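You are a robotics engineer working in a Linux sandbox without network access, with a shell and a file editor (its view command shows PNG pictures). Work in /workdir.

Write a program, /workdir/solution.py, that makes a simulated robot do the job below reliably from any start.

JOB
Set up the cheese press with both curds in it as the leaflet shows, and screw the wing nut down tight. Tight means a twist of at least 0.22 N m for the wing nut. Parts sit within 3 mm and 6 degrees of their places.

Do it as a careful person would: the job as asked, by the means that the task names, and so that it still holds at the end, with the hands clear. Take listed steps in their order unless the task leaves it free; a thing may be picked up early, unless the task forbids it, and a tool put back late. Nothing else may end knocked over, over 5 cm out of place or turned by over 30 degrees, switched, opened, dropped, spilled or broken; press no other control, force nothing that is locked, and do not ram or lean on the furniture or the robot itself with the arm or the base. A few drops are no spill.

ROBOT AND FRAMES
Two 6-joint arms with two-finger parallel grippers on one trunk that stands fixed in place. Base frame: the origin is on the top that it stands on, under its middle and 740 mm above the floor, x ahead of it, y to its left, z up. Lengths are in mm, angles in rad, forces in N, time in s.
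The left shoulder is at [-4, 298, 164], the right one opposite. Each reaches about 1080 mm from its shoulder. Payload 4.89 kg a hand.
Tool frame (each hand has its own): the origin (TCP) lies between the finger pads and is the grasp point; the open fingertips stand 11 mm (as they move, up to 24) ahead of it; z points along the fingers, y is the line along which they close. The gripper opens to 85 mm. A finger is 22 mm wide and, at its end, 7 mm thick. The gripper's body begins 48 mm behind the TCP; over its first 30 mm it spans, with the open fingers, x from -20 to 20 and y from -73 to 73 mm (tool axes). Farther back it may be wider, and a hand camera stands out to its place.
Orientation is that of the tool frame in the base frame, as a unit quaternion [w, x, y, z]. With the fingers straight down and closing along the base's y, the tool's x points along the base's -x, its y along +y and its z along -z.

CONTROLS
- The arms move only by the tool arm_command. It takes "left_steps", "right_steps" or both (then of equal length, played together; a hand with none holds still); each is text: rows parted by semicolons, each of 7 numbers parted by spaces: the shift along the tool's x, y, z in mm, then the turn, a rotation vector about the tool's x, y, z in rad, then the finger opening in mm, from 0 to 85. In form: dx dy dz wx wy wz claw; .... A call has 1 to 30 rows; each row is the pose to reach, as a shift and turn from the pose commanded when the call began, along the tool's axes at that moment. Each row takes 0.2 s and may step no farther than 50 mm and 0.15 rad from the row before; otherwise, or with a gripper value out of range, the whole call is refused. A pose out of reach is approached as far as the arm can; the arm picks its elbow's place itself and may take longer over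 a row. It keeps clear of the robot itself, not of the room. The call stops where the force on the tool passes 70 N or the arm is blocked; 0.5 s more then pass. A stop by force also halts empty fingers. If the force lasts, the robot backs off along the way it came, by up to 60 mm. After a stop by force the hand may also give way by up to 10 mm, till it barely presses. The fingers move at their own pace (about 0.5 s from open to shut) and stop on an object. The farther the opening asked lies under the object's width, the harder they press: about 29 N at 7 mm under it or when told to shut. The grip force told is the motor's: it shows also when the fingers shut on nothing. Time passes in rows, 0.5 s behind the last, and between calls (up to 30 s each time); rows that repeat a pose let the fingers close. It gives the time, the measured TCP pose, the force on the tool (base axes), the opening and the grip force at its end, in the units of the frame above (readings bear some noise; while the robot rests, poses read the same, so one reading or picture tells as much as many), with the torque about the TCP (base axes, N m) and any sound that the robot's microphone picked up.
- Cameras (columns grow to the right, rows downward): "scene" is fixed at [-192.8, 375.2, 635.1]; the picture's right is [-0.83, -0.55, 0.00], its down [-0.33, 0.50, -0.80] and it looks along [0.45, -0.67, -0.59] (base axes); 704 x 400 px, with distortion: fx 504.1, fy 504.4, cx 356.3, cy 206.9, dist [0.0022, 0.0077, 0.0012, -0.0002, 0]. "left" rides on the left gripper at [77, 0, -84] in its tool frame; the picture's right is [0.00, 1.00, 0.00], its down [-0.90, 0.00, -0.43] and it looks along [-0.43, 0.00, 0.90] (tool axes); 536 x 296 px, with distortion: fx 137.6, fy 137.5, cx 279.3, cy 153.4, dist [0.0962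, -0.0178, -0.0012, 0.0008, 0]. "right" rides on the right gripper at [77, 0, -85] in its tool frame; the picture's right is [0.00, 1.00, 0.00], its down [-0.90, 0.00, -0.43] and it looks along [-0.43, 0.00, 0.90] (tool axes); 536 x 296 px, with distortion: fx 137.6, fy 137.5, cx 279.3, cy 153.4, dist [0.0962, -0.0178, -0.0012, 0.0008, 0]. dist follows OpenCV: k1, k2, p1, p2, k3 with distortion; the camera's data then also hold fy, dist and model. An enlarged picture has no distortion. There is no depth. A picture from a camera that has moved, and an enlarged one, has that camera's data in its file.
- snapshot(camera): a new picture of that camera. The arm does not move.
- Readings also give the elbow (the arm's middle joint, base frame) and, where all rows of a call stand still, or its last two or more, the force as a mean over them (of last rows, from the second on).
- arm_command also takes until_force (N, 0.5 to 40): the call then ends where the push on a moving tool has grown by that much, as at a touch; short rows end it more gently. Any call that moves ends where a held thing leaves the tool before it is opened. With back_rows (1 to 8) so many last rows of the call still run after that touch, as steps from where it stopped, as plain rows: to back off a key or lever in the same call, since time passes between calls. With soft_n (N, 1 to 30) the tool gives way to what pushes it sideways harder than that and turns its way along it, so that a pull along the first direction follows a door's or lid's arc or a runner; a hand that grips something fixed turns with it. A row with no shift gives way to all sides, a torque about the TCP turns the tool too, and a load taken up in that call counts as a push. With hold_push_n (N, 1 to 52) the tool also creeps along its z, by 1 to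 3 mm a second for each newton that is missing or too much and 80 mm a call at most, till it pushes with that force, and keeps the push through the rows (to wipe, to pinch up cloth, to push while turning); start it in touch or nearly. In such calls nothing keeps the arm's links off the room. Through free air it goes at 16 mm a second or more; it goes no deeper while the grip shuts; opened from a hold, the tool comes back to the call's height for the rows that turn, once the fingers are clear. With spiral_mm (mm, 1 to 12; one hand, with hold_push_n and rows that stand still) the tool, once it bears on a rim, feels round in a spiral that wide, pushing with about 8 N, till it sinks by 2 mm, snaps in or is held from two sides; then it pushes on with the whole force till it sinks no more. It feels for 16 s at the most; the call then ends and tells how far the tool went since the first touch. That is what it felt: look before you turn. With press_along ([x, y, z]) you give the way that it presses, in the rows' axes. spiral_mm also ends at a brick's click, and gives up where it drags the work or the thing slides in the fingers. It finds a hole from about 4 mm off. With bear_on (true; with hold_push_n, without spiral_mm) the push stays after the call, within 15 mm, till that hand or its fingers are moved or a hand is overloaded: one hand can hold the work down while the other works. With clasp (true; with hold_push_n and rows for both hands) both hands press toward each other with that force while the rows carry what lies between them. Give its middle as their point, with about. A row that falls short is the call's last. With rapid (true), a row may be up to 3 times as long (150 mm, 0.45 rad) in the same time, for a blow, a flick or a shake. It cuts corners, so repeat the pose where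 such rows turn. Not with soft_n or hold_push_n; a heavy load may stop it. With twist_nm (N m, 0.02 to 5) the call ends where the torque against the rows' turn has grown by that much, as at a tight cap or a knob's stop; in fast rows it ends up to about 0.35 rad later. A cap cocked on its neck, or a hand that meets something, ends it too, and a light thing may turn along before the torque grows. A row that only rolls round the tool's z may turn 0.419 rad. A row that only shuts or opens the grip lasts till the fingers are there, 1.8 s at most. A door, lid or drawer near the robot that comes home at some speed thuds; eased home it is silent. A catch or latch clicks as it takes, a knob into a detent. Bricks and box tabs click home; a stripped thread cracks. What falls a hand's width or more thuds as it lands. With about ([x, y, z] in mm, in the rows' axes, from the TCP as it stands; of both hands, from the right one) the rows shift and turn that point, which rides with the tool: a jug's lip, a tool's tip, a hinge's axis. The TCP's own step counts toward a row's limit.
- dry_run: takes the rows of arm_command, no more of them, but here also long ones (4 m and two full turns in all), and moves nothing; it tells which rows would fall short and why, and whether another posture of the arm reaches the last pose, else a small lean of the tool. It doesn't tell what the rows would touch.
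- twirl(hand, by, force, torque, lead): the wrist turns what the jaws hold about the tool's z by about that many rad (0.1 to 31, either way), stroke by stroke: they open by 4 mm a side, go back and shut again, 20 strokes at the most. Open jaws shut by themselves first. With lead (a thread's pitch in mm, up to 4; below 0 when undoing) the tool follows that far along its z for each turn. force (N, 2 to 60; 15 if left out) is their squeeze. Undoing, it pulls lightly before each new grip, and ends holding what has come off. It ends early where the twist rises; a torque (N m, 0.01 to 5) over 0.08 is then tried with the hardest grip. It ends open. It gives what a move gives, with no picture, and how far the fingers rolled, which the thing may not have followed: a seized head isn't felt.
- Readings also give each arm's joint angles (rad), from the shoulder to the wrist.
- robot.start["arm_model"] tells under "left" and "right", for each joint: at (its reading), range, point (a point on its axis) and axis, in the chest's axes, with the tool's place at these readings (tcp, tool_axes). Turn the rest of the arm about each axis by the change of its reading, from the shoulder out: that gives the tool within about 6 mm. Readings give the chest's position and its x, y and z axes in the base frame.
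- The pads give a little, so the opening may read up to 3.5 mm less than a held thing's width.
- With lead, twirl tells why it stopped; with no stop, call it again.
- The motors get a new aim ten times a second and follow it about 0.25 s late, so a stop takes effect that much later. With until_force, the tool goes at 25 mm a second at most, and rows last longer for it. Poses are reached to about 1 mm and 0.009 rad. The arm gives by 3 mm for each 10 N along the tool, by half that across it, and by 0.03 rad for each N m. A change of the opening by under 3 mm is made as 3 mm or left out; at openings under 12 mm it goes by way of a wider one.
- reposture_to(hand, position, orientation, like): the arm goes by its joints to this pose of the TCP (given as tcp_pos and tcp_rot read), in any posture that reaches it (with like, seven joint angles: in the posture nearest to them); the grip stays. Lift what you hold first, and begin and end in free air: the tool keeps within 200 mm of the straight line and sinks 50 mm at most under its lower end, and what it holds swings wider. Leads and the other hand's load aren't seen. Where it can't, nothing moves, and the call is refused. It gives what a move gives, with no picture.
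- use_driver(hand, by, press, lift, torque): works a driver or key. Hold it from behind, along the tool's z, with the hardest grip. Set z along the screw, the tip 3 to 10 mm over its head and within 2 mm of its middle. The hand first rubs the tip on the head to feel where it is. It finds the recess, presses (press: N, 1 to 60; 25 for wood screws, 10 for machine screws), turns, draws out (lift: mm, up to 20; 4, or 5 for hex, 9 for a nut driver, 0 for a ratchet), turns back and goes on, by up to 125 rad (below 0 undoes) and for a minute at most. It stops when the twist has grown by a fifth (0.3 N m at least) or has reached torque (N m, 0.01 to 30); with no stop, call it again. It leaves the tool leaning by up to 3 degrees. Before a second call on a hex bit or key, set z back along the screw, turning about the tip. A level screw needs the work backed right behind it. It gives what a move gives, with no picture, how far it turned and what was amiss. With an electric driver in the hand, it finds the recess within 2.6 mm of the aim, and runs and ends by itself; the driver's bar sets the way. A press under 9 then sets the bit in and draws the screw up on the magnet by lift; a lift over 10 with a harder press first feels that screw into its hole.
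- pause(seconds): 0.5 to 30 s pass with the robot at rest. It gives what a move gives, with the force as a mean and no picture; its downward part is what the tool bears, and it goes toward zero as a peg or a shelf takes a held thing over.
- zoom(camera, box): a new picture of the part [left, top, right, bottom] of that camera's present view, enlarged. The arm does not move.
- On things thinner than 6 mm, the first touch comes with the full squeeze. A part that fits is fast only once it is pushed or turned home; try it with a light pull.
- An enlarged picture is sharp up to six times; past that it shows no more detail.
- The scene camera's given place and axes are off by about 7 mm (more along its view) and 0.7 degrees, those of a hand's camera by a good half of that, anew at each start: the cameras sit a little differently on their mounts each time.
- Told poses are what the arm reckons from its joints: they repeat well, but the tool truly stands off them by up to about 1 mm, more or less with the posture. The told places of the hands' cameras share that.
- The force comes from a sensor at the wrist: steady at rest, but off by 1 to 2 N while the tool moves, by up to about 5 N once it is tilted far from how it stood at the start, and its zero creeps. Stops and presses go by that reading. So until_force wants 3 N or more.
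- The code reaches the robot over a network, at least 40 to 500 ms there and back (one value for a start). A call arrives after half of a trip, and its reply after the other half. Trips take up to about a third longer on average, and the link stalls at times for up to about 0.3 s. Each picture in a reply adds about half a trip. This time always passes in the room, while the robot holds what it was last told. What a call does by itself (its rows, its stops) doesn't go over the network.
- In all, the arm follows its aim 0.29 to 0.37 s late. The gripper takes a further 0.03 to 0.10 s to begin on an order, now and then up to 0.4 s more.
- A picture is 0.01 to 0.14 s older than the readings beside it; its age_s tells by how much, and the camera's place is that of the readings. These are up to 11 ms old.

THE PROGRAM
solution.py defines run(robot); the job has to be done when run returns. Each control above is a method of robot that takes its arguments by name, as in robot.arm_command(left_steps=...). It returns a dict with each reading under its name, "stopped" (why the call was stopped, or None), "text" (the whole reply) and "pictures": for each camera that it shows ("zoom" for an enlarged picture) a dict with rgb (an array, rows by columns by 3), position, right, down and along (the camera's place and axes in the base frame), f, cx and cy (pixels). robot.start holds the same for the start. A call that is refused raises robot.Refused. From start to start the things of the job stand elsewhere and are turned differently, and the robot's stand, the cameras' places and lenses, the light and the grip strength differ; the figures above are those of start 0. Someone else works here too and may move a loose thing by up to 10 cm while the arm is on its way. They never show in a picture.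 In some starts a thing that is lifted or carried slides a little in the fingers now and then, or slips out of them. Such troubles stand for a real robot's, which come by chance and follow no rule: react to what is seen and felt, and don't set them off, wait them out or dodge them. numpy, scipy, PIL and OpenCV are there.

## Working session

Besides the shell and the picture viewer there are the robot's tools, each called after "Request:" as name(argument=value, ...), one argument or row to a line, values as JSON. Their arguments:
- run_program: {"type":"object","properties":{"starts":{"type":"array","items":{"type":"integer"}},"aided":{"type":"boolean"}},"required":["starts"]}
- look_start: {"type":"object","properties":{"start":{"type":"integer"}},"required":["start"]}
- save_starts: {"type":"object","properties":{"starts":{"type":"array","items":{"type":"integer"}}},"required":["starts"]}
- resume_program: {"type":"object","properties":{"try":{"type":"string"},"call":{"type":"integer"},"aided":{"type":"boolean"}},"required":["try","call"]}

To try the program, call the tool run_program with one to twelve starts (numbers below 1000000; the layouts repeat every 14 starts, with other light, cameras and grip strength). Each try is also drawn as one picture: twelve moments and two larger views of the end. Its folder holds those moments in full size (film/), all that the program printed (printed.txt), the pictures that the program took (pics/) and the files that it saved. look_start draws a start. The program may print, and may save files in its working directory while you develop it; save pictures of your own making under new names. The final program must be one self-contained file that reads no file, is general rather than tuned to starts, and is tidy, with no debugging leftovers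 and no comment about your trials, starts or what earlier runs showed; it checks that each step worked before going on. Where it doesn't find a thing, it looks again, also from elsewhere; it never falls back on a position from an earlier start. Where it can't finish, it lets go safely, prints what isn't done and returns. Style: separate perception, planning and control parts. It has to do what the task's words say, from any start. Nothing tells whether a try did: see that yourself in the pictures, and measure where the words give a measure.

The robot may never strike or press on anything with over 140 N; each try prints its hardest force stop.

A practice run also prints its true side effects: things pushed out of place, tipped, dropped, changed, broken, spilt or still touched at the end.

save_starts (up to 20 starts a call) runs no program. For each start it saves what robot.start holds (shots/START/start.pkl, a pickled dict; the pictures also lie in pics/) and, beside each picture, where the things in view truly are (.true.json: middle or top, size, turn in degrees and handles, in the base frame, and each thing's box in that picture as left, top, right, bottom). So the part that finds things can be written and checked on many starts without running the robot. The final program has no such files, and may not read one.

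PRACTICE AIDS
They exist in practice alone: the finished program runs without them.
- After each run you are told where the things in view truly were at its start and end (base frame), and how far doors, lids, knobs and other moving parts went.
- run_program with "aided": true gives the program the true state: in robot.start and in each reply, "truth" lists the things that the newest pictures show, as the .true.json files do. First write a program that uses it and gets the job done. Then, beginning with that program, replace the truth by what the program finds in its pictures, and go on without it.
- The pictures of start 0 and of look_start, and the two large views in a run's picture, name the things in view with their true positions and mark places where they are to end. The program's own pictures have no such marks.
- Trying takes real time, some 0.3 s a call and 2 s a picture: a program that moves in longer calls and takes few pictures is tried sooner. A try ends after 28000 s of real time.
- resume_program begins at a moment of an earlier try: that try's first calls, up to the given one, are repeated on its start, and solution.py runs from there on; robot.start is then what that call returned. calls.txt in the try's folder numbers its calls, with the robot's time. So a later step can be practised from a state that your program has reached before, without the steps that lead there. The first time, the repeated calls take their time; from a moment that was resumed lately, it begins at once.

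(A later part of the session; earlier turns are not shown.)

```bash
cd /workdir; cat src/s1b_scan.py src/s2a_arm.py
```

```text
# Colours as View.tints has them, less the table's: redness, blueness and brightness; then the leeway in hue.
COLOURS = {PRESS: (0.49, -0.38, -0.15, 0.13), PAN: (0.19, 0.09, -0.05, 0.16), MOULD: (0.20, 0.09, 0.25, 0.10),
           CURD: (0.23, 0.04, 0.65, 0.13), FOLLOWER: (0.40, -0.21, 0.05, 0.12), BAR: (0.46, -0.40, -0.55, 0.18),
           SPRING: (0.87, 0.00, -0.60, 0.30), WASHER: (0.30, 0.03, -0.05, 0.14), NUT: (0.35, -0.62, -0.60, 0.33),
           SLATE: (0.14, 0.19, 0.05, 0.08), PEG_BLOCK: (0.30, -0.12, -0.05, 0.10)}
PEG_TOP = 20.0   # where the washer waits
TIPPED = {MOULD: Y * PI / 2, CURD: Y * PI / 2, SPRING: Y * PI / 2, NUT: X * PI / 2, FOLLOWER: Y * 2.046}   # the turns
CELL = 2.5
FOUND = 0.32   # the least agreement with the pictures at which a part counts as seen
ZENITH = np.array([0.1, 0.1, 1e5])


def table_colour(views):
    tints = np.vstack([view.tints[::4, ::4].reshape(-1, 3) for view in views])
    colour = np.median(tints[(tints[:, 0] < -0.07) & (tints[:, 1] < 0.02)], axis=0)
    return np.median(tints[length(tints[:, :2] - colour[:2]) < 0.12], axis=0)


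def is_table(tints):
    """Whether colours, less the table's, show the bare table."""
    return length(tints[..., :2]) < 0.125 - 0.04 * tints[..., 2].clip(-1.5, 0)


def likeness(shape, tints):
    *colour, leeway = COLOURS[shape]
    return np.exp(-0.5 * length((tints - np.float32(colour)) / np.float32([leeway, leeway, 0.7])) ** 2)


def face(shape, pose, eye):
    """Points on the side of a part that the eye sees, a little inside its outline."""
    points = shape.cloud[::len(shape.cloud) // 400 + 1]
    local_eye = apply(inverse(pose), eye)
    points = points[~shape.solid.hides(points, local_eye, -0.3)]
    depth = shape.solid.distance(points - 1.5 * unit(local_eye - points))
    return apply(pose, points[depth <= np.median(depth) + 0.1])


def surface_tints(part, views, table, screens=()):
    tints = [np.zeros((0, 3))]
    for view in views:
        points = face(part.shape, part.pose, view.eye)
        tints.append(view.tints[view.sample(points[view.sees(points, screens)])[0]] - table)
    return np.vstack(tints)


def on_table(shape):
    """The slack of a part that stands on the table."""
    return [5, 5, 0.4, 0, 0, 0.05 if shape.period else 0]


def above_table(part):
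    """The part's pose, raised if it was measured to reach into the table."""
    return shift(z=max(-part.underside, 0)) @ part.pose


def stances(shape):
    """The ways in which a loose part may rest."""
    poses = [np.eye(4), shift(z=PEG_TOP)] if shape is WASHER else [np.eye(4)]
    for side in (1, -1)[:2 - shape.reversible] if shape in TIPPED else ():
        tipped = turn(side * TIPPED[shape])
        cloud = apply(tipped, shape.cloud)
        poses.append(shift(*-cloud.mean(axis=0)[:2], -cloud[:, 2].min()) @ tipped)
    return poses


class Scan:
    """The table as a set of views shows it, on a grid of cells."""

    def __init__(self, views, table):
        self.views, self.table = views, table
        x, y = np.meshgrid(np.arange(-120, 740, CELL), np.arange(-800, 340, CELL))
        self.cells = np.dstack([x, y, 0 * x])
        self.levels = {}
        self.bare = ndimage.binary_opening(self.shows_table(self.cells) > 0, np.ones((3, 3)))
        patches, _ = ndimage.label(self.bare)
        main = patches == np.bincount(patches[self.bare], minlength=2).argmax()
        self.top = self.region(cv2.boxPoints(cv2.minAreaRect(self.cells[main][:, :2].astype(np.float32))))

    def region(self, points, grow=0.0):
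        """The cells under the hull of the points."""
        mask = np.zeros(self.cells.shape[:2], np.uint8)
        corners = np.rint((points[:, :2] - self.cells[0, 0, :2]) / CELL).astype(np.int32)
        cv2.fillConvexPoly(mask, cv2.convexHull(corners), 1)
        return ndimage.distance_transform_edt(1 - mask) * CELL <= grow if mask.any() else mask > 0

    def shows_table(self, points):
        """How many views see the bare table through each point."""
        count = 0
        for view in self.views:
            index, seen = view.sample(points)
            count += seen & ndimage.binary_erosion(is_table(view.tints - self.table), np.ones((3, 3)))[index]
        return count

    def level(self, z):
        """For each cell at that height: the edge that the views agree on, with its angle doubled, and the colour."""
        if z not in self.levels:
            edges, tints, count = 0, 0, 0
            for view in self.views:
                pixels = view.project(self.cells + Z * z).astype(np.float32)
                seen, tint, dx, dy = (cv2.remap(image, pixels, None, cv2.INTER_NEAREST)
                                      for image in (view.open, view.tints, *view.slopes))
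                by_y, by_x = np.gradient(pixels, axis=(0, 1))
                along = by_x + 1j * by_y
                doubled = ((dx * along[..., :1] + dy * along[..., 1:]) ** 2).sum(axis=2)
                clear = np.maximum(np.sqrt((dx * dx + dy * dy).sum(axis=2)) - 1.5 * view.grain, 0)
                edges += seen * doubled / (abs(doubled) + 1e-12) * clear / (clear + 0.02)
                tints += seen[..., None] * (tint - self.table)
                count += seen.astype(np.float32)
            self.levels[z] = edges / (count + 1), tints / np.maximum(count, 1)[..., None]
        return self.levels[z]

    @staticmethod
    def gather(layer, points, weights):
        """For each cell, the weighted mean of layer(z) over the points, taken as offsets from the cell."""
        steps = np.rint(points[:, :2] / CELL).astype(int)
        reach, heights = abs(steps).max(), 8 * np.rint(points[:, 2] / 8).astype(int)
        total = 0
        for z in np.unique(heights):
            kernel = np.zeros((2 * reach + 1,) * 2, np.float32)
            np.add.at(kernel, tuple((steps[heights == z] + reach).T[::-1]), weights[heights == z])
            total += cv2.filter2D(np.ascontiguousarray(layer(z)), -1, kernel, borderType=cv2.BORDER_CONSTANT)
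        return total / len(points)

    def guesses(self, shape, stance, allowed, count):
        """The poses in that stance whose outline and colour from above match best, with their scores."""
        colour = functools.lru_cache(maxsize=None)(lambda z: likeness(shape, self.level(z)[1]))
        yaws = np.arange(0, PI if lean_of(stance) else shape.period or 0.01, np.clip(9 / shape.radius, 0.1, 0.4))
        eye = apply(inverse(stance), ZENITH)
        points, tangents = shape.outline(eye)
        points, tangents = apply(stance, points), tangents @ stance[:3, :3].T
        level = (points[:, 2] > 3) & (points[:, 2] < 70) & (abs(tangents[:, 2]) < 0.8)
        top = face(shape, stance, ZENITH)
        top = top[top[:, 2] < 70]
        low, high = top.min(axis=0) - 9, top.max(axis=0) + 9
        border = np.vstack([side for side, _ in rectangle(*(high - low)[:2] / 2, np.median(top[:, 2]))])
        patch = np.vstack([top, border + (low + high) * [0.5, 0.5, 0]])
        contrast = np.r_[np.full(len(top), 1 / len(top)), np.full(len(border), -1 / len(border))] * len(patch)
        scores = []
        for yaw in yaws:
            doubled = -np.exp(2j * (np.arctan2(tangents[level, 1], tangents[level, 0]) + yaw))
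            outline = apply(turn(Z * yaw), points[level])
            scores.append(self.gather(lambda z: self.level(z)[0].real, outline, doubled.real)
                          + self.gather(lambda z: self.level(z)[0].imag, outline, doubled.imag)
                          + 0.6 * self.gather(colour, apply(turn(Z * yaw), patch), contrast))
        best, turned = np.max(scores, axis=0) * allowed, np.argmax(scores, axis=0)
        found = []
        for _ in range(count):
            cell = np.unravel_index(best.argmax(), best.shape)
            found.append((best[cell], placed(self.cells[cell], yaws[turned[cell]]) @ stance))
            best[length(self.cells - self.cells[cell]) < min(shape.radius, 30)] = 0
        return found

    def calibrate(self):
        """Correct the camera's mount roughly, from the parts that are found even without that."""
        parts = [Part(shape, pose) for shape, count in ((PRESS, 1), (PAN, 1), (MOULD, 2))
                 for _, pose in self.guesses(shape, np.eye(4), self.top, count)]
        calibrate(self.views[0].mount, [(part, self.views, on_table(part.shape)) for part in parts])

    def verify(self, shape, pose, screens, askew=False):
        """Fit a guess to the views. Returns how well outline and colour agree, and the part."""
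        screens = [(solid, place) for solid, place in screens if flat_gap(place, pose) < 170]
        spin = min(3 / shape.radius, 0.2) if shape.period or lean_of(pose) > 0.5 else 0
        rise = 0.5 if shape in (PRESS, SLATE, PEG_BLOCK) else 4
        fitted, quality = fit(shape, pose, self.views, [2.5, 2.5, rise, 0, 0, spin], screens=screens)
        if askew or shape is CURD or (shape is NUT and lean_of(pose) > 0.5):
            tilt = min(4 / shape.radius, 0.12)
            leaning, better = fit(shape, fitted, self.views, [2.5, 2.5, 3, tilt, tilt, 3 * spin], screens=screens)
            if better > quality + 0.04:
                fitted, quality = leaning, better
        part = Part(shape, fitted)
        tints = surface_tints(part, self.views, self.table, screens)
        if not len(tints) or part.underside < -6:
            return 0.0, part
        return quality * np.sqrt(np.median(likeness(shape, tints))), Part(shape, above_table(part))

    def find_press(self, before=None, riders=()):
        """The press's pose, or None. riders are the parts that were on it when it stood at the pose before."""
        poses = [pose for _, pose in self.guesses(PRESS, np.eye(4), self.top, 3)]
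        if before is not None:
            poses = [before, *(placed(pose[:3, 3], yaw_of(before) + wrapped(yaw_of(pose) - yaw_of(before), PI))
                               for pose in poses)]
        fits = [self.verify(PRESS, pose, [(part.shape.solid, pose @ inverse(before) @ part.pose) for part in riders])
                for pose in poses]
        log("find", "press", fits)
        merit, press = max(fits, key=lambda entry: entry[0])
        return press.pose if merit > FOUND else None

    def find(self, shape, count, known, hints=()):
        """Up to count parts of that shape, apart from the known ones. hints are further poses to try."""
        allowed, screens = self.top.copy(), [part.screen for part in known]
        for part in known:
            if part.shape not in (SLATE, PEG_BLOCK):
                allowed &= ~self.region(part.cloud, 5)
        guesses = [guess for stance in stances(shape) for guess in self.guesses(shape, stance, allowed, count + 2)]
        least = 0.6 * max(score for score, _ in guesses)
        fits = [self.verify(shape, pose, screens) for score, pose in guesses if score > least]
        fits += [self.verify(shape, pose, screens, askew=True) for pose in hints]
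        log("find", shape.name, fits)
        found = []
        for merit, part in sorted(fits, key=lambda entry: -entry[0]):
            if merit > FOUND and all(length(part.middle - other.middle) > 1.6 * shape.radius for other in found):
                found.append(part)
        return found[:count]

    def clutter(self, known, robot):
        """Points on whatever else stands on the table, as tall as the views leave room for.

        robot is the capsules that stand on the table.
        """
        suspect = self.top & ~self.bare
        for part in known:
            suspect &= ~self.region(part.cloud, 7)
        points = self.cells[suspect]
        screens = [part.screen for part in known]
        seen = sum(view.sample(points)[1] & ~hidden(points, view.eye, screens, 4.0) for view in self.views)
        suspect[suspect] = (seen > 0) & (capsule_distance(points + 10 * Z, robot) > 25)
        suspect = ndimage.binary_dilation(ndimage.binary_opening(suspect, np.ones((4, 4))))[::3, ::3]
        columns = self.cells[::3, ::3][suspect][:, None] + np.arange(4, 290, 8.0)[:, None] * Z
        filled = np.logical_and.accumulate(self.shows_table(columns) == 0, axis=1)
        heights = np.zeros(suspect.shape, int)
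        heights[suspect] = filled.sum(axis=1)
        buried = ndimage.minimum_filter(heights, 3)[suspect] - 1
        return columns[filled & (np.arange(filled.shape[1]) >= buried[:, None])]


# ======================================================================================
# PLANNING
# ======================================================================================

# The mast between the arms, as capsules: two end points and a radius.
MAST = np.array([(0, 0, 0, 0, 0, 60, 52), (-70, 0, 108, 66, 0, 108, 28), (5, 0, 105, -170, 0, 890, 22)], float)


def capsule_distance(points, capsules):
    """How far each point lies outside the nearest capsule."""
    start, axis = capsules[:, :3], capsules[:, 3:6] - capsules[:, :3]
    offset = points[:, None] - start
    share = np.clip((offset * axis).sum(axis=-1) / (axis * axis).sum(axis=-1), 0, 1)
    return (length(offset - share[..., None] * axis) - capsules[:, 6]).min(axis=1)


def beads(capsules, spacing=25.0):
    """Centres and radii of balls that fill the capsules."""
    centres = [np.linspace(c[:3], c[3:6], int(length(c[3:6] - c[:3]) / spacing) + 2) for c in capsules]
    return np.vstack(centres), np.concatenate([np.full(len(p), c[6]) for p, c in zip(centres, capsules)])


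class Arm:
    """Kinematics of one arm with the elbow up and the wrist reaching outward."""

    def __init__(self, start, hand):
        chain = start["arm_model"][hand]
        joints = np.array(chain["point"])[[0, 1, 3, 4, 5, 6]]
        self.limits = np.array(chain["range"])[[0, 1, 3, 4, 5, 6]]
        self.mirror = np.diag([1.0, 1.0 if hand == "right" else -1.0, 1.0, 1.0])
        self.foot = joints[0] + start["chest position"]
        across = np.array(chain["axis"][1])
        reach = [length(np.cross(b - a, across)) for a, b in zip(joints[1:3], joints[2:4])]
        self.upper, self.fore = reach
        self.side = abs((joints[4] - joints[0]) @ across)
        self.knuckle = abs((joints[5] - joints[4]) @ chain["axis"][5])
        self.hand = abs((chain["tcp"] - joints[4]) @ chain["axis"][6])

    def frames(self, joints):
        """Poses of the shoulder, the elbow, the two wrist joints and the tool."""
        swing, lift, bend, pitch, roll, twist = joints
        shoulder = turn(Z * swing)
        elbow = shoulder @ turn(Y * lift) @ shift(z=self.upper)
        wrist = elbow @ turn(Y * bend) @ shift(z=self.fore) @ turn(-Y * pitch)
        centre = wrist @ shift(self.knuckle, self.side)
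        tool = centre @ turn(X * (PI / 2 - roll)) @ turn(Y * PI) @ turn(Z * twist) @ shift(z=self.hand)
        return [shift(*self.foot) @ self.mirror @ frame @ self.mirror
                for frame in (shoulder, elbow, wrist, centre, tool)]

    def tool(self, joints):
        return self.frames(joints)[-1]

    def solve(self, tool, room=0.04):
        """The joint angles for a tool pose, or None where it isn't reached with that much room in each joint."""
        tool = self.mirror @ shift(*-self.foot) @ tool @ self.mirror
        centre = tool[:3, 3] - self.hand * tool[:3, 2]
        if length(centre[:2]) < self.side + 20:
            return None
        swing = np.arctan2(centre[1], centre[0]) - np.arcsin(self.side / length(centre[:2]))
        tool = turn(-Z * swing) @ tool
        approach = tool[:3, 2]
        dip = np.arctan2(-approach[0], -approach[2])
        roll = np.arccos(np.clip(approach[1], -1, 1))
        twist = yaw_of(inverse(turn(Y * dip) @ turn(X * (PI / 2 - roll)) @ turn(Y * PI)) @ tool)
        wrist = tool[:3, 3] - self.hand * approach - self.knuckle * turn(Y * dip)[:3, 0]
        cosine = (wrist[0] ** 2 + wrist[2] ** 2 - self.upper ** 2 - self.fore ** 2) / (2 * self.upper * self.fore)
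        if abs(cosine) > 0.97:
            return None
        bend = np.arccos(cosine)
        lift = np.arctan2(wrist[0], wrist[2]) - np.arctan2(self.fore * np.sin(bend), self.upper + self.fore * cosine)
        joints = np.array([swing, lift, bend, lift + bend - dip, roll, twist])
        inside = (joints > self.limits[:, 0] + room) & (joints < self.limits[:, 1] - room)
        return joints if inside.all() and 0.35 < roll < PI - 0.35 else None

    def sweep(self, start, goal):
        """Poses from start to goal: a straight line if it is short, else by the joints. None if out of reach."""
        first, last = self.solve(start, -0.05), self.solve(goal)
        if first is None or last is None:
            return None
        count = int(max(length((goal - start)[:3, 3]) / 25, abs(last - first).max() / 0.15)) + 1
        if count <= 7 and length(rotation_of(inverse(start) @ goal)) < 0.5:
            return [between(start, goal, k / count) for k in range(1, count + 1)]
        return [self.tool(first + (last - first) * k / count) for k in range(1, count)] + [goal]

    def capsules(self, joints):
        """The links: the first four up to the elbow, the last three the wrist."""
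        shoulder, elbow, wrist, centre, tool = self.frames(joints)
        inward = Y * self.mirror[1, 1]

        def link(frame, start, other, end, radius):
            return [*apply(frame, start), *apply(other, end), radius]

        return np.array([link(shoulder, -150 * Z, shoulder, 20 * Z, 62),
                         link(shoulder, 38 * inward, shoulder, 158 * inward, 60),
                         link(shoulder, 138 * inward, elbow, 138 * inward, 50),
                         link(elbow, 27 * inward, elbow, 147 * inward, 55),
                         link(elbow, 7 * inward, wrist, 7 * inward, 38),
                         link(wrist, -13 * inward, wrist, 127 * inward, 40),
                         link(wrist, self.side * inward - 10 * X, centre, 10 * X, 40),
                         link(tool, -(self.hand + 20) * Z, tool, -165 * Z, 40)])
```

```bash
cd /workdir; cat src/s2b_plan.py src/s3_control.py
```

```text
CAMERA = shift(77, 0, -84.5) @ turn(-Y * np.arcsin(0.43)) @ turn(Z * PI / 2)   # roughly, in the tool frame
HAND_SKIN = gripper(OPEN)[1].surface(25.0)
ARM_BERTH = 22.0   # the robot keeps its arms this much farther from each other than from the mast
LOW = 45.0   # up to this height the pictures overstate what lies about


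class Space:
    """Tells how much room the right arm has among a set of things. lenience narrows its wider margins."""

    def __init__(self, arm, fixtures, solid_points, low_points, lenience=0.0):
        self.arm, self.fixtures, self.solid, self.low = arm, fixtures, solid_points, low_points
        self.least = -lenience * np.array([0, 1, 0, 1, 1, 1, 0])
        self.tall = solid_points[solid_points[:, 2] > 70][::3]

    def spare(self, tool, opening, load=None):
        """The room beyond the least that is allowed: all but the last entry have to be above zero.

        load is a held part, with its pose in the tool frame. The last entry is for low clutter.
        """
        joints = self.arm.solve(tool)
        if joints is None:
            return np.full(8, -100.0)
        back, (tips, body, _) = inverse(tool), gripper(round(opening))

        def gap(solid, points, frame=back):
            local = apply(frame, points)
            low, high = solid.bounds
            local = local[((local > low - 30) & (local < high + 30)).all(axis=1)]
            return min(solid.distance(local).min(initial=30), 30)

        links, skin = self.arm.capsules(joints), apply(tool, HAND_SKIN)
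        centres, radii = beads(links[4:])
        wrist = radii >= 40
        own = min(capsule_distance(skin, links[:3]).min(),
                  (capsule_distance(centres[wrist], links[:3]) - radii[wrist]).min())
        every, every_radii = beads(links[2:], 40)
        fixed = min(capsule_distance(skin, self.fixtures).min(),
                    (capsule_distance(every, self.fixtures) - every_radii).min() - 15)
        reach = min(capsule_distance(self.tall, links[4:]).min(initial=99), (centres[:, 2] - radii).min() - LOW)
        floor = min(apply(tool, tips.corners)[:, 2].min() + 1.5 * length(tool[:2, 2]) - 0.7, skin[:, 2].min() - 8)
        carried, low = 30.0, min(gap(tips, self.low), gap(body, self.low))
        if load:
            pose, cloud = tool @ load.pose, apply(tool, load.cloud[::7])
            carried = min(gap(load.shape.solid, self.solid, inverse(pose)), cloud[:, 2].min(),
                          capsule_distance(cloud, np.vstack([links[:3], self.fixtures])).min())
            low = min(low, gap(load.shape.solid, self.low, inverse(pose)))
        return np.array([gap(tips, self.solid) - 0.8, gap(body, self.solid) - 4.5, floor, reach - 12,
                         own - 33, fixed - 15, carried, low])

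    def discomfort(self, tools, opening):
        """A cost for standing at all these poses; infinite where one of them isn't allowed."""
        cost = 0.0
        for tool in tools:
            spare = self.spare(tool, opening)
            if (spare[:-1] < self.least).any():
                return np.inf
            cost = max(cost, np.exp(-spare / 10).clip(0, 3).sum() + 0.03 * self.arm.solve(tool)[5] ** 2)
        return cost

    def route(self, start, goal, opening, load=None):
        """Legs from start to goal, each a list of poses, no higher than they need to be; None if there is no way."""
        ends = [(tool, self.spare(tool, opening, load)) for tool in (start, goal)]
        if ends[1][1][:-1].min() < -3.5:
            return None

        def roomy(tool, margin):
            need = [np.minimum([15, 15, 15, 10, 0, 10, 15, 15], margin),
                    *(spare - 1 + 0.01 * margin * flat_gap(end, tool) for end, spare in ends)]
            return (self.spare(tool, opening, load) >= np.min(need, axis=0)).all()

        def raised(tool, height, aside):
            """The pose at that height, moved away from the arm's foot and the mast if it is near them."""
            offsets = (tool[:3, 3] - [self.arm.foot, np.zeros(3)]) * [1, 1, 0]
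            away = unit((offsets / length(offsets)[:, None] ** 4).sum(axis=0)) * (length(offsets).min() < 330)
            return shift(*away * aside + Z * max(height - tool[2, 3], 0)) @ tool

        def rise(a, b):
            count = int(length(a[:3, 3] - b[:3, 3]) / 15) + 1
            return [between(a, b, k / count) for k in range(1, count + 1)]

        lowest = min(start[2, 3], goal[2, 3])
        if flat_gap(start, goal) > 130:   # things may have been moved since they were seen
            hang = max((tool[2, 3] - apply(tool, load.cloud)[:, 2].min() for tool in (start, goal) if load), default=0)
            lowest = max(lowest, MOULD.height + 12 + hang if load else ROD_TOP + 50)
        heights = np.arange(lowest, max(lowest + 1, 430), 30)
        for margin, aside, height in itertools.product((15, 4, 0.5), (0, 70, 180), heights):
            a, b = raised(start, height, aside), raised(goal, height, aside)
            legs = [rise(start, a), self.arm.sweep(a, b), rise(b, goal)]
            if legs[1] and all(roomy(tool, margin) for tool in [*legs[1][::3], *itertools.chain(*legs)]):
                return legs
        return None


@dataclass
class Hold:
    """A way to hold a part: the point between the pads, and how far the fingertips reach past it.

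    With a heading of zero the fingers close along the part's y.
    """
    width: float
    opening: float
    point: tuple
    bite: float
    cost: float = 0.0
    heading: float = 0.0

    def tool(self, tilt):
        """The tool's pose in the part's frame."""
        return tool_down(self.point, self.heading, tilt) @ shift(z=self.bite - finger_reach(self.width))


HOLDS = {
    PAN: [Hold(2, 16, (x, y, z), bite, cost) for y in (-41, 41)
          for x, z, bite, cost in ((30, 13, 2.4, 0), (-30, 13, 2.4, 1), (0, 12, 1.5, 2))],
    MOULD: [Hold(65, OPEN, (0, 0, 52), 10)],
    CURD: [Hold(55, 76, (0, 0, 35), 5), Hold(55, 76, (0, 0, 24), 8, 6)],
    FOLLOWER: [Hold(22, 44, (0, 0, 34), 10), Hold(22, 44, (0, 0, 32), 5, 3)],
    BAR: [Hold(30, 52, (x, 0, z), bite, cost + shallow) for z, bite, shallow in ((9, 6, 0), (11, 3, 2))
          for x, cost in ((0, 0), (28, 1), (-28, 2))],
    SPRING: [Hold(19, 40, (0, 0, 18), 8), Hold(19, 40, (0, 0, 18), 3, 1), Hold(19, 40, (0, 0, 15), 0, 2)],
    WASHER: [Hold(28, 46, (0, 0, 2), 3.5), Hold(28, 46, (0, 0, 2), 1.1, 1)],
    NUT: [Hold(18, 36, (0, 0, 6), 3.3), Hold(18, 36, (0, 0, 9), 2, 1),
          *(Hold(43.2, 58, (0, y, 11.5), 0, 5 + y, PI / 2 + roll) for y in (0, 1.5, 3) for roll in (0, 0.3, -0.3))],
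}
HOLDS = {shape: holds + [replace(hold, opening=hold.width + 7, cost=hold.cost + 3)   # for a tight spot
                         for hold in holds if shape is not PAN]
         for shape, holds in HOLDS.items()}
TILTS = (0.0, 0.25, -0.25, 0.45, -0.45, 0.65, -0.65, 0.8, -0.8, -0.95)
STEEP_TILTS = (1.57, -1.57, 1.2, -1.2, 2.0, -2.0)   # these serve to move a lying part, but not to right it
STANDOFF = 45.0
WING_ROOM = 60.0   # the opening at which the fingers pass round the nut's wings


@dataclass(eq=False)
class Seat:
    """Where a part belongs on the press. The heights are those of its underside."""
    shape: Shape
    offset: float   # along the board, from the rod
    level: float    # when it is home
    entry: float    # where it first meets what guides it

    def home(self, press):
        return press @ shift(self.offset, 0, self.level)


@dataclass
class Grasp:
    hold: Hold
    part: np.ndarray   # the part's pose, in the guise that tool refers to
    tool: np.ndarray   # the tool's pose in the part's frame
    cost: float


def backed(tool, distance):
    return tool @ shift(z=-distance)


def from_above(tool):
    """Whether the hand comes from above, with its fingers closing about level."""
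    return abs(tool[2, 1]) < 0.25 and tool[2, 2] < -0.3


def way_to_take(space, part, hold, tilt):
    """The roomiest grasp with that hold and tilt, or None."""
    grip = hold.tool(tilt)
    own = apply(inverse(grip), part.shape.cloud)
    if min(solid.distance(own).min() for solid in gripper(round(hold.opening))) < 0.5:
        return None
    best = Grasp(hold, part.pose, grip, np.inf)
    for pose in part.shape.guises(part.pose):
        tool = pose @ grip
        if from_above(tool):
            cost = space.discomfort([tool, backed(tool, STANDOFF)], hold.opening)
            cost += hold.cost + 2 * abs(tilt) + 2 * (1 + tool[2, 2]) + 3 * abs(tool[2, 1])
            if cost < best.cost and (space.spare(tool, hold.width)[[0, 2]] > [-1, 0]).all():
                best = Grasp(hold, pose, grip, cost)
    return best if np.isfinite(best.cost) else None


def ways_to_take(space, part, tilts=TILTS):
    return filter(None, (way_to_take(space, part, hold, tilt) for tilt in tilts for hold in HOLDS[part.shape]))


def can_take(space, part):
    return any(ways_to_take(space, part, TILTS + STEEP_TILTS))


def release_pose(shape, target, grip, rim, opening):
    """Where the tool lets go: with the part at the target, or higher if the fingers would meet a rim."""
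    tool = target @ grip
    tips = apply(tool, gripper(round(opening))[0].corners)[:, 2].min()
    return shift(z=max(rim + 1.5 - tips, 0) if shape is CURD else 0) @ tool


def way_to_set(space, shape, target, entry, hold, grip):
    """The cost and the guise of the target in which the hand has most room all the way down."""
    best, opening = (np.inf, None), min(hold.opening, hold.width + 12)
    for pose in shape.guises(target):
        if from_above(pose @ grip):
            tool = release_pose(shape, pose, grip, entry, hold.width)
            top = shift(z=entry + 10 - target[2, 3]) @ pose @ grip
            cost = space.discomfort([tool, between(tool, top, 0.5), top, shift(z=30) @ tool], opening)
            if cost < best[0]:
                best = cost, pose
    return best


def screwed(pose, axis, angle):
    """The pose after a clockwise turn by that angle down the thread, which stands at axis."""
    return shift(z=-PITCH * angle / (2 * PI)) @ axis @ turn(-Z * angle) @ inverse(axis) @ pose


def way_to_screw(space, poses, grip):
    """Of the nut's poses, the one from which the hand turns it farthest and with most room, and that angle."""
    best = np.inf, None, 0.0
    for pose in poses:
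        cost, wrist = 0.0, None
        for angle in np.linspace(0, PI, 9):
            tool = screwed(pose @ grip, pose, angle)
            cost = max(cost, space.discomfort([tool], WING_ROOM))
            if not np.isfinite(cost) or (angle and space.arm.solve(tool)[5] < wrist):
                break
            wrist = space.arm.solve(tool)[5]
            if angle and cost - 3 * angle < best[0]:
                best = cost - 3 * angle, pose, angle
    return best[1:]


def is_home(shape, pose, home):
    """Whether a measured pose is the home pose, with a margin for the measure's error."""
    error = min((inverse(home) @ guise for guise in shape.guises(pose)), key=lambda e: length(rotation_of(e)))
    middle = Z * shape.height / 2
    x, y, z = apply(error, middle) - middle
    play = 5.0 if shape in (CURD, FOLLOWER, SPRING) else 2.5   # a wall or the rod keeps these in place
    return np.hypot(x, y) < play and -4.5 < z < 2.2 and lean_of(error) < 0.085 and (
        shape not in (PAN, BAR) or abs(yaw_of(error)) < 0.06)


def choose_grasp(space, part, seat, press):
    """The best grasp for a loose part, and whether it also serves to seat the part."""
    direct, indirect = [], []
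    for tilt, hold in itertools.product(TILTS, HOLDS[part.shape]):
        if any(cost < hold.cost + 2 * abs(tilt) + 1 for cost, _ in direct):
            continue
        grasp = way_to_take(space, part, hold, tilt)
        if grasp:
            indirect.append((grasp.cost, grasp))
            if not (tilt or hold.heading) or part.shape not in (PAN, NUT):
                cost, _ = way_to_set(space, part.shape, seat.home(press), seat.entry, hold, grasp.tool)
                if np.isfinite(cost):
                    direct.append((grasp.cost + cost / 2, grasp))
    if not indirect:
        return min(ways_to_take(space, part, STEEP_TILTS), key=lambda grasp: grasp.cost, default=None), False
    return min(direct or indirect, key=lambda way: way[0])[1], bool(direct)


def vantages(space, tool, opening, load, target, screens, through=False):
    """Two poses near tool and turned like it that together show best where the target is.

    With through, the second one is tool itself.
    """
    level = turn(Z * yaw_of(tool))[:3, :3]
    offsets = [level @ step for step in itertools.product((0, -70, -35, 35, 70), (0, -75, 75), (0, 35, 70))]
    poses, knowledge = [], []
    for offset in offsets:
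        pose = shift(*offset) @ tool
        if offset.any() and min(space.spare(shift(z=z) @ pose, opening, load)[:-1].min() for z in (0, 60)) < 5:
            continue
        camera = pose @ CAMERA
        points = apply(target.pose, target.shape.outline(apply(inverse(target.pose), camera[:3, 3]))[0])
        local = apply(inverse(camera), points)
        own = [(gripper(round(opening))[2], pose)] + ([(load.shape.solid, pose @ load.pose)] if load else [])
        seen = (abs(local[:, :2]) < [1.3, 0.85] * local[:, 2:]).all(axis=1)
        seen &= ~hidden(points, camera[:3, 3], [*own, *screens], 2.0)
        ray = target.middle - camera[:3, 3]
        poses.append(pose)
        knowledge.append(seen.mean() ** 2 * (np.eye(3) - np.outer(unit(ray), unit(ray))) * (200 / length(ray)) ** 2)

    def doubt(pair):
        a, b = pair
        spread = np.diag(np.linalg.inv(knowledge[a] + knowledge[b] + 0.01 * np.eye(3))) @ [1, 1, 0.4]
        return np.log(spread) + (flat_gap(poses[a], poses[b]) + 1.5 * length((poses[b] - tool)[:3, 3])) / 600

    pairs = itertools.product(range(len(poses)), range(1 if through else len(poses)))
    return [poses[k] for k in min(pairs, key=doubt)]


def ways_to_rest(part, grip):
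    """How a held part may be put on the table, the best way first, each with the yaws that are worth trying.

    It stands upright; or it leans so little that it rights itself; or it lies as it does now.
    """
    shape = part.shape
    yield np.eye(4), shape.period or 0.1
    if abs(part.pose[2, 2]) < 0.7:
        foot = length(shape.cloud[shape.cloud[:, 2] < 1, :2]).max()
        leans = [turn(side * grip[:3, 1] * 0.75 * np.arctan2(foot, shape.height / 2)) for side in (-1, 1)]
        for pose in (min(leans, key=lambda lean: (lean @ grip)[2, 2]), part.pose):
            tipped = Part(shape, pose)
            yield shift(*-tipped.middle[:2], -tipped.underside) @ pose, 2 * PI


def settled(shape, pose):
    """The part as it comes to rest when it is let go on the table in that pose."""
    if pose[2, 2] > 0.7:
        pose = placed(pose[:3, 3], yaw_of(pose))
    return Part(shape, shift(z=-Part(shape, pose).underside) @ pose)


def is_handy(space, part):
    """Whether an upright part can be taken in a plain way, or a lying one be righted even if it turns a little."""
    if abs(part.pose[2, 2]) > 0.9:
        return any(way_to_take(space, part, hold, 0.0) for hold in HOLDS[part.shape] if hold.cost <= 1)
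    turns = (spun(part, angle) for angle in (0, 0.4, -0.4))
    return all(any(ways_to_take(space, Part(part.shape, pose))) for pose in turns)


def free_spot(space, part, hold, grip, press):
    """A pose just over the bare table where the hand can let go of a held part and take it again well."""
    shape, taken = part.shape, cKDTree(np.vstack([space.solid, space.low])[:, :2])
    spots = [np.array([x, y, 2.5]) for x in range(120, 500, 20) for y in range(-480, 200, 20)]
    spots = [spot for spot in spots if length((spot - space.arm.foot)[:2]) > 270 and length(spot) > 190]
    room = taken.query(np.array(spots)[:, :2])[0].clip(0, shape.radius + 50)
    detour = np.array([length(spot - part.pose[:3, 3]) + length(spot - press[:3, 3]) for spot in spots])
    for (stance, period), k in itertools.product(ways_to_rest(part, grip), np.argsort(detour / 40 - room)[:60]):
        for yaw in np.arange(0, period, PI / 6):
            pose = placed(spots[k], yaw) @ stance
            if taken.query(apply(pose, shape.cloud)[:, :2])[0].min() > 12:
                _, pose = way_to_set(space, shape, pose, pose[2, 3], hold, grip)
                if pose is not None and is_handy(space, settled(shape, pose)):
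                    return pose
    return None


def feelers(spacing, rings):
    """Level shifts at which to try for a hole: none at first, then rings round that place."""
    return np.vstack([np.zeros(3), *(ring(k * spacing, 0, count=6 * k)[0] for k in range(1, rings + 1))])


# ======================================================================================
# CONTROL
# ======================================================================================

class Trouble(Exception):
    """A step did not go as it should; it may be tried again."""


class Slipped(Trouble):
    """The held part left the fingers."""


def separation(pose, other):
    """How far two poses are apart, a turn counted at 150 mm from its axis."""
    return np.hypot(length((pose - other)[:3, 3]), 150 * length(rotation_of(inverse(pose) @ other)))


def nearest_on(path, pose):
    """The stretch of the path that passes nearest to the pose, and the nearest pose on it."""
    candidates = []
    for a, b in zip(path, path[1:]):
        row, reached = (np.r_[step[:3, 3], 150 * rotation_of(step)] for step in (inverse(a) @ b, inverse(a) @ pose))
        candidates.append(between(a, b, np.clip(row @ reached / (row @ row + 1e-9), 0, 1)))
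    return min(enumerate(candidates), key=lambda candidate: separation(candidate[1], pose))


def paced(start, leg, step):
    """Poses along the leg, at most step mm apart, that begin and end gently."""
    path = [start, *leg]
    sizes = [max(length(b[:3, 3] - a[:3, 3]) / step, length(rotation_of(inverse(a) @ b)) / 0.13, 1e-6)
             for a, b in zip(path, path[1:])]
    marks = np.r_[0, np.cumsum(sizes)]
    if marks[-1] < 0.005:
        return []
    strides = np.r_[0.5, np.ones(int(np.ceil(marks[-1])) - 1), 0.5] if step > 5 else np.ones(int(np.ceil(marks[-1])))
    poses = []
    for mark in np.cumsum(strides) / strides.sum() * marks[-1]:
        k = min(np.searchsorted(marks, mark), len(sizes))
        poses.append(between(path[k - 1], path[k], (mark - marks[k - 1]) / sizes[k - 1]))
    return poses


class Hand:
    """One of the robot's hands. Rows count from its commanded pose, so it keeps track of that as aim."""

    def __init__(self, robot, side):
        self.robot, self.side = robot, side
        self.lens = robot.start["pictures"][side]
        self.note(robot.start)
        self.aim, self.agreed = self.pose, 20
        self.opening = min(self.width, OPEN)
        self.holding = self.firm = False
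        self.camera = inverse(self.pose) @ camera_pose(self.lens)

    def note(self, reply):
        def reading(name):
            return np.array(reply[f"{self.side}_{name}"], float)

        w, x, y, z = reading("tcp_rot")
        self.pose = shift(*reading("tcp_pos")) @ turn(Rotation.from_quat([x, y, z, w]).as_rotvec())
        self.joints = reading("joint angles")[[0, 1, 3, 4, 5, 6]]
        self.width, self.squeeze = float(reading("grip_width")), float(reading("grip_force"))
        self.force, self.torque = reading("force"), reading("wrist_torque")

    def rows(self, poses):
        steps = [inverse(self.aim) @ pose for pose in poses]
        text = ";".join(" ".join(f"{v:.5f}" for v in (*s[:3, 3], *rotation_of(s), self.opening)) for s in steps)
        return {f"{self.side}_steps": text}

    def play(self, poses, **options):
        """Run through the poses, a row each. Returns why the robot stopped early, or None."""
        while poses:
            swept = np.cumsum([length(rotation_of(inverse(a) @ b)) for a, b in zip([self.aim, *poses], poses)])
            count = int(np.clip((swept < PI + 0.003).sum(), 1, 30))
            start, rows, poses = self.aim, poses[:count], poses[count:]
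            reply = self.robot.arm_command(**self.rows(rows), **options)
            self.note(reply)
            stop = reply["stopped"]
            row, self.aim = nearest_on([start, *rows], self.pose) if stop else (count, rows[-1])
            if "now the measured" in (stop or "") or separation(self.aim, self.pose) > 6:
                self.aim, self.agreed, stop = self.pose, 1, stop or "the arm fell short"
            if self.holding and self.firm and (self.squeeze < 0.7 or self.width < 1.2):
                self.holding = False
                raise Slipped("the part slipped out of the fingers")
            if stop and "left the tool" in stop:   # a light grip sets this off too; a picture will tell
                rest = [*rows[row:], *poses]
                poses = [*paced(self.aim, rest[:1], 20.0), *rest[1:]]
            elif stop:
                return stop
        return None

    def move(self, *legs, step=40.0):
        """Move through free air along the legs and come to rest. If the arm is held up, it goes back a little."""
        path = [self.aim]
        for leg in legs:
            path += paced(path[-1], leg, step)
        if len(path) == 1:
            return
        stop = self.play([*path[1:], path[-1], path[-1]])
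        if stop:
            row, _ = nearest_on(path, self.pose)
            self.play(paced(self.aim, path[row::-1][:3], 15.0))
            raise Trouble(f"the arm did not get through ({stop})")
        self.agreed += 1
        position = self.aim[:3, 3] + (self.pose - self.aim)[:3, 3] * max(1 / self.agreed, 0.2)
        self.aim = between(self.aim, self.pose, 1 / self.agreed)
        self.aim[:3, 3] = position

    def feel(self, goal, speed, force=4.0):
        """Go toward the goal at that speed (mm/s) until something is touched. True if it was."""
        return bool(self.play([*paced(self.aim, [goal], speed * 0.2), goal], until_force=force))

    def set_fingers(self, opening):
        self.opening = float(np.clip(opening, 0, OPEN))
        self.play([self.aim, self.aim])

    def grip(self, width):
        """Close on a thing of that width. True if it is held."""
        self.set_fingers(width - 8)
        self.holding = self.firm = max(width - 3.6, 1.4) < self.width < width + 2.5 and self.squeeze > 8
        return self.holding

    def cradle(self, width):
        """Close on a soft thing just enough to carry it, well short of a dent. True if that was done.

        So light a grip hardly shows in the readings; only a picture tells whether it holds.
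        """
        for _ in range(4):
            self.set_fingers(width - 5.3)
            if self.width < width - 3.7:
                self.holding, self.firm = True, False
                break
            self.set_fingers(width + 2)
        return self.holding

    def release(self, opening):
        self.holding = False
        self.set_fingers(opening)

    def picture(self, points=None):
        """An enlarged picture that shows these points; without them, all that lies clear of the fingers."""
        height, width = self.lens["rgb"].shape[:2]
        centre = np.array([self.lens["cx"], self.lens["cy"]])
        if points is None:
            box = [centre[0] - 0.27 * width, 0, centre[0] + 0.27 * width, 0.54 * height]
        else:
            local = apply(inverse(self.pose @ self.camera), points)
            flat = (local[:, :2] / np.maximum(local[:, 2:], 10)).clip(-1.8, 1.8)
            square = (flat ** 2).sum(axis=1, keepdims=True).clip(0, 3.5)
            k1, k2 = self.lens["dist"][:2]
            pixels = centre + self.lens["f"] * flat * (1 + k1 * square + k2 * square ** 2)
            low, high = pixels.min(axis=0), pixels.max(axis=0)
            size = np.array([width, height])
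            half = size / 2 * np.clip(((high - low + 12) / size).max(), 1 / 6, 1)
            middle = np.clip((low + high) / 2, half, size - half)
            box = [*(middle - half), *(middle + half)]
        picture = self.robot.zoom(camera=self.side, box=[int(round(v)) for v in box])["pictures"]["zoom"]
        self.pose = camera_pose(picture) @ inverse(self.camera)
        return picture
```

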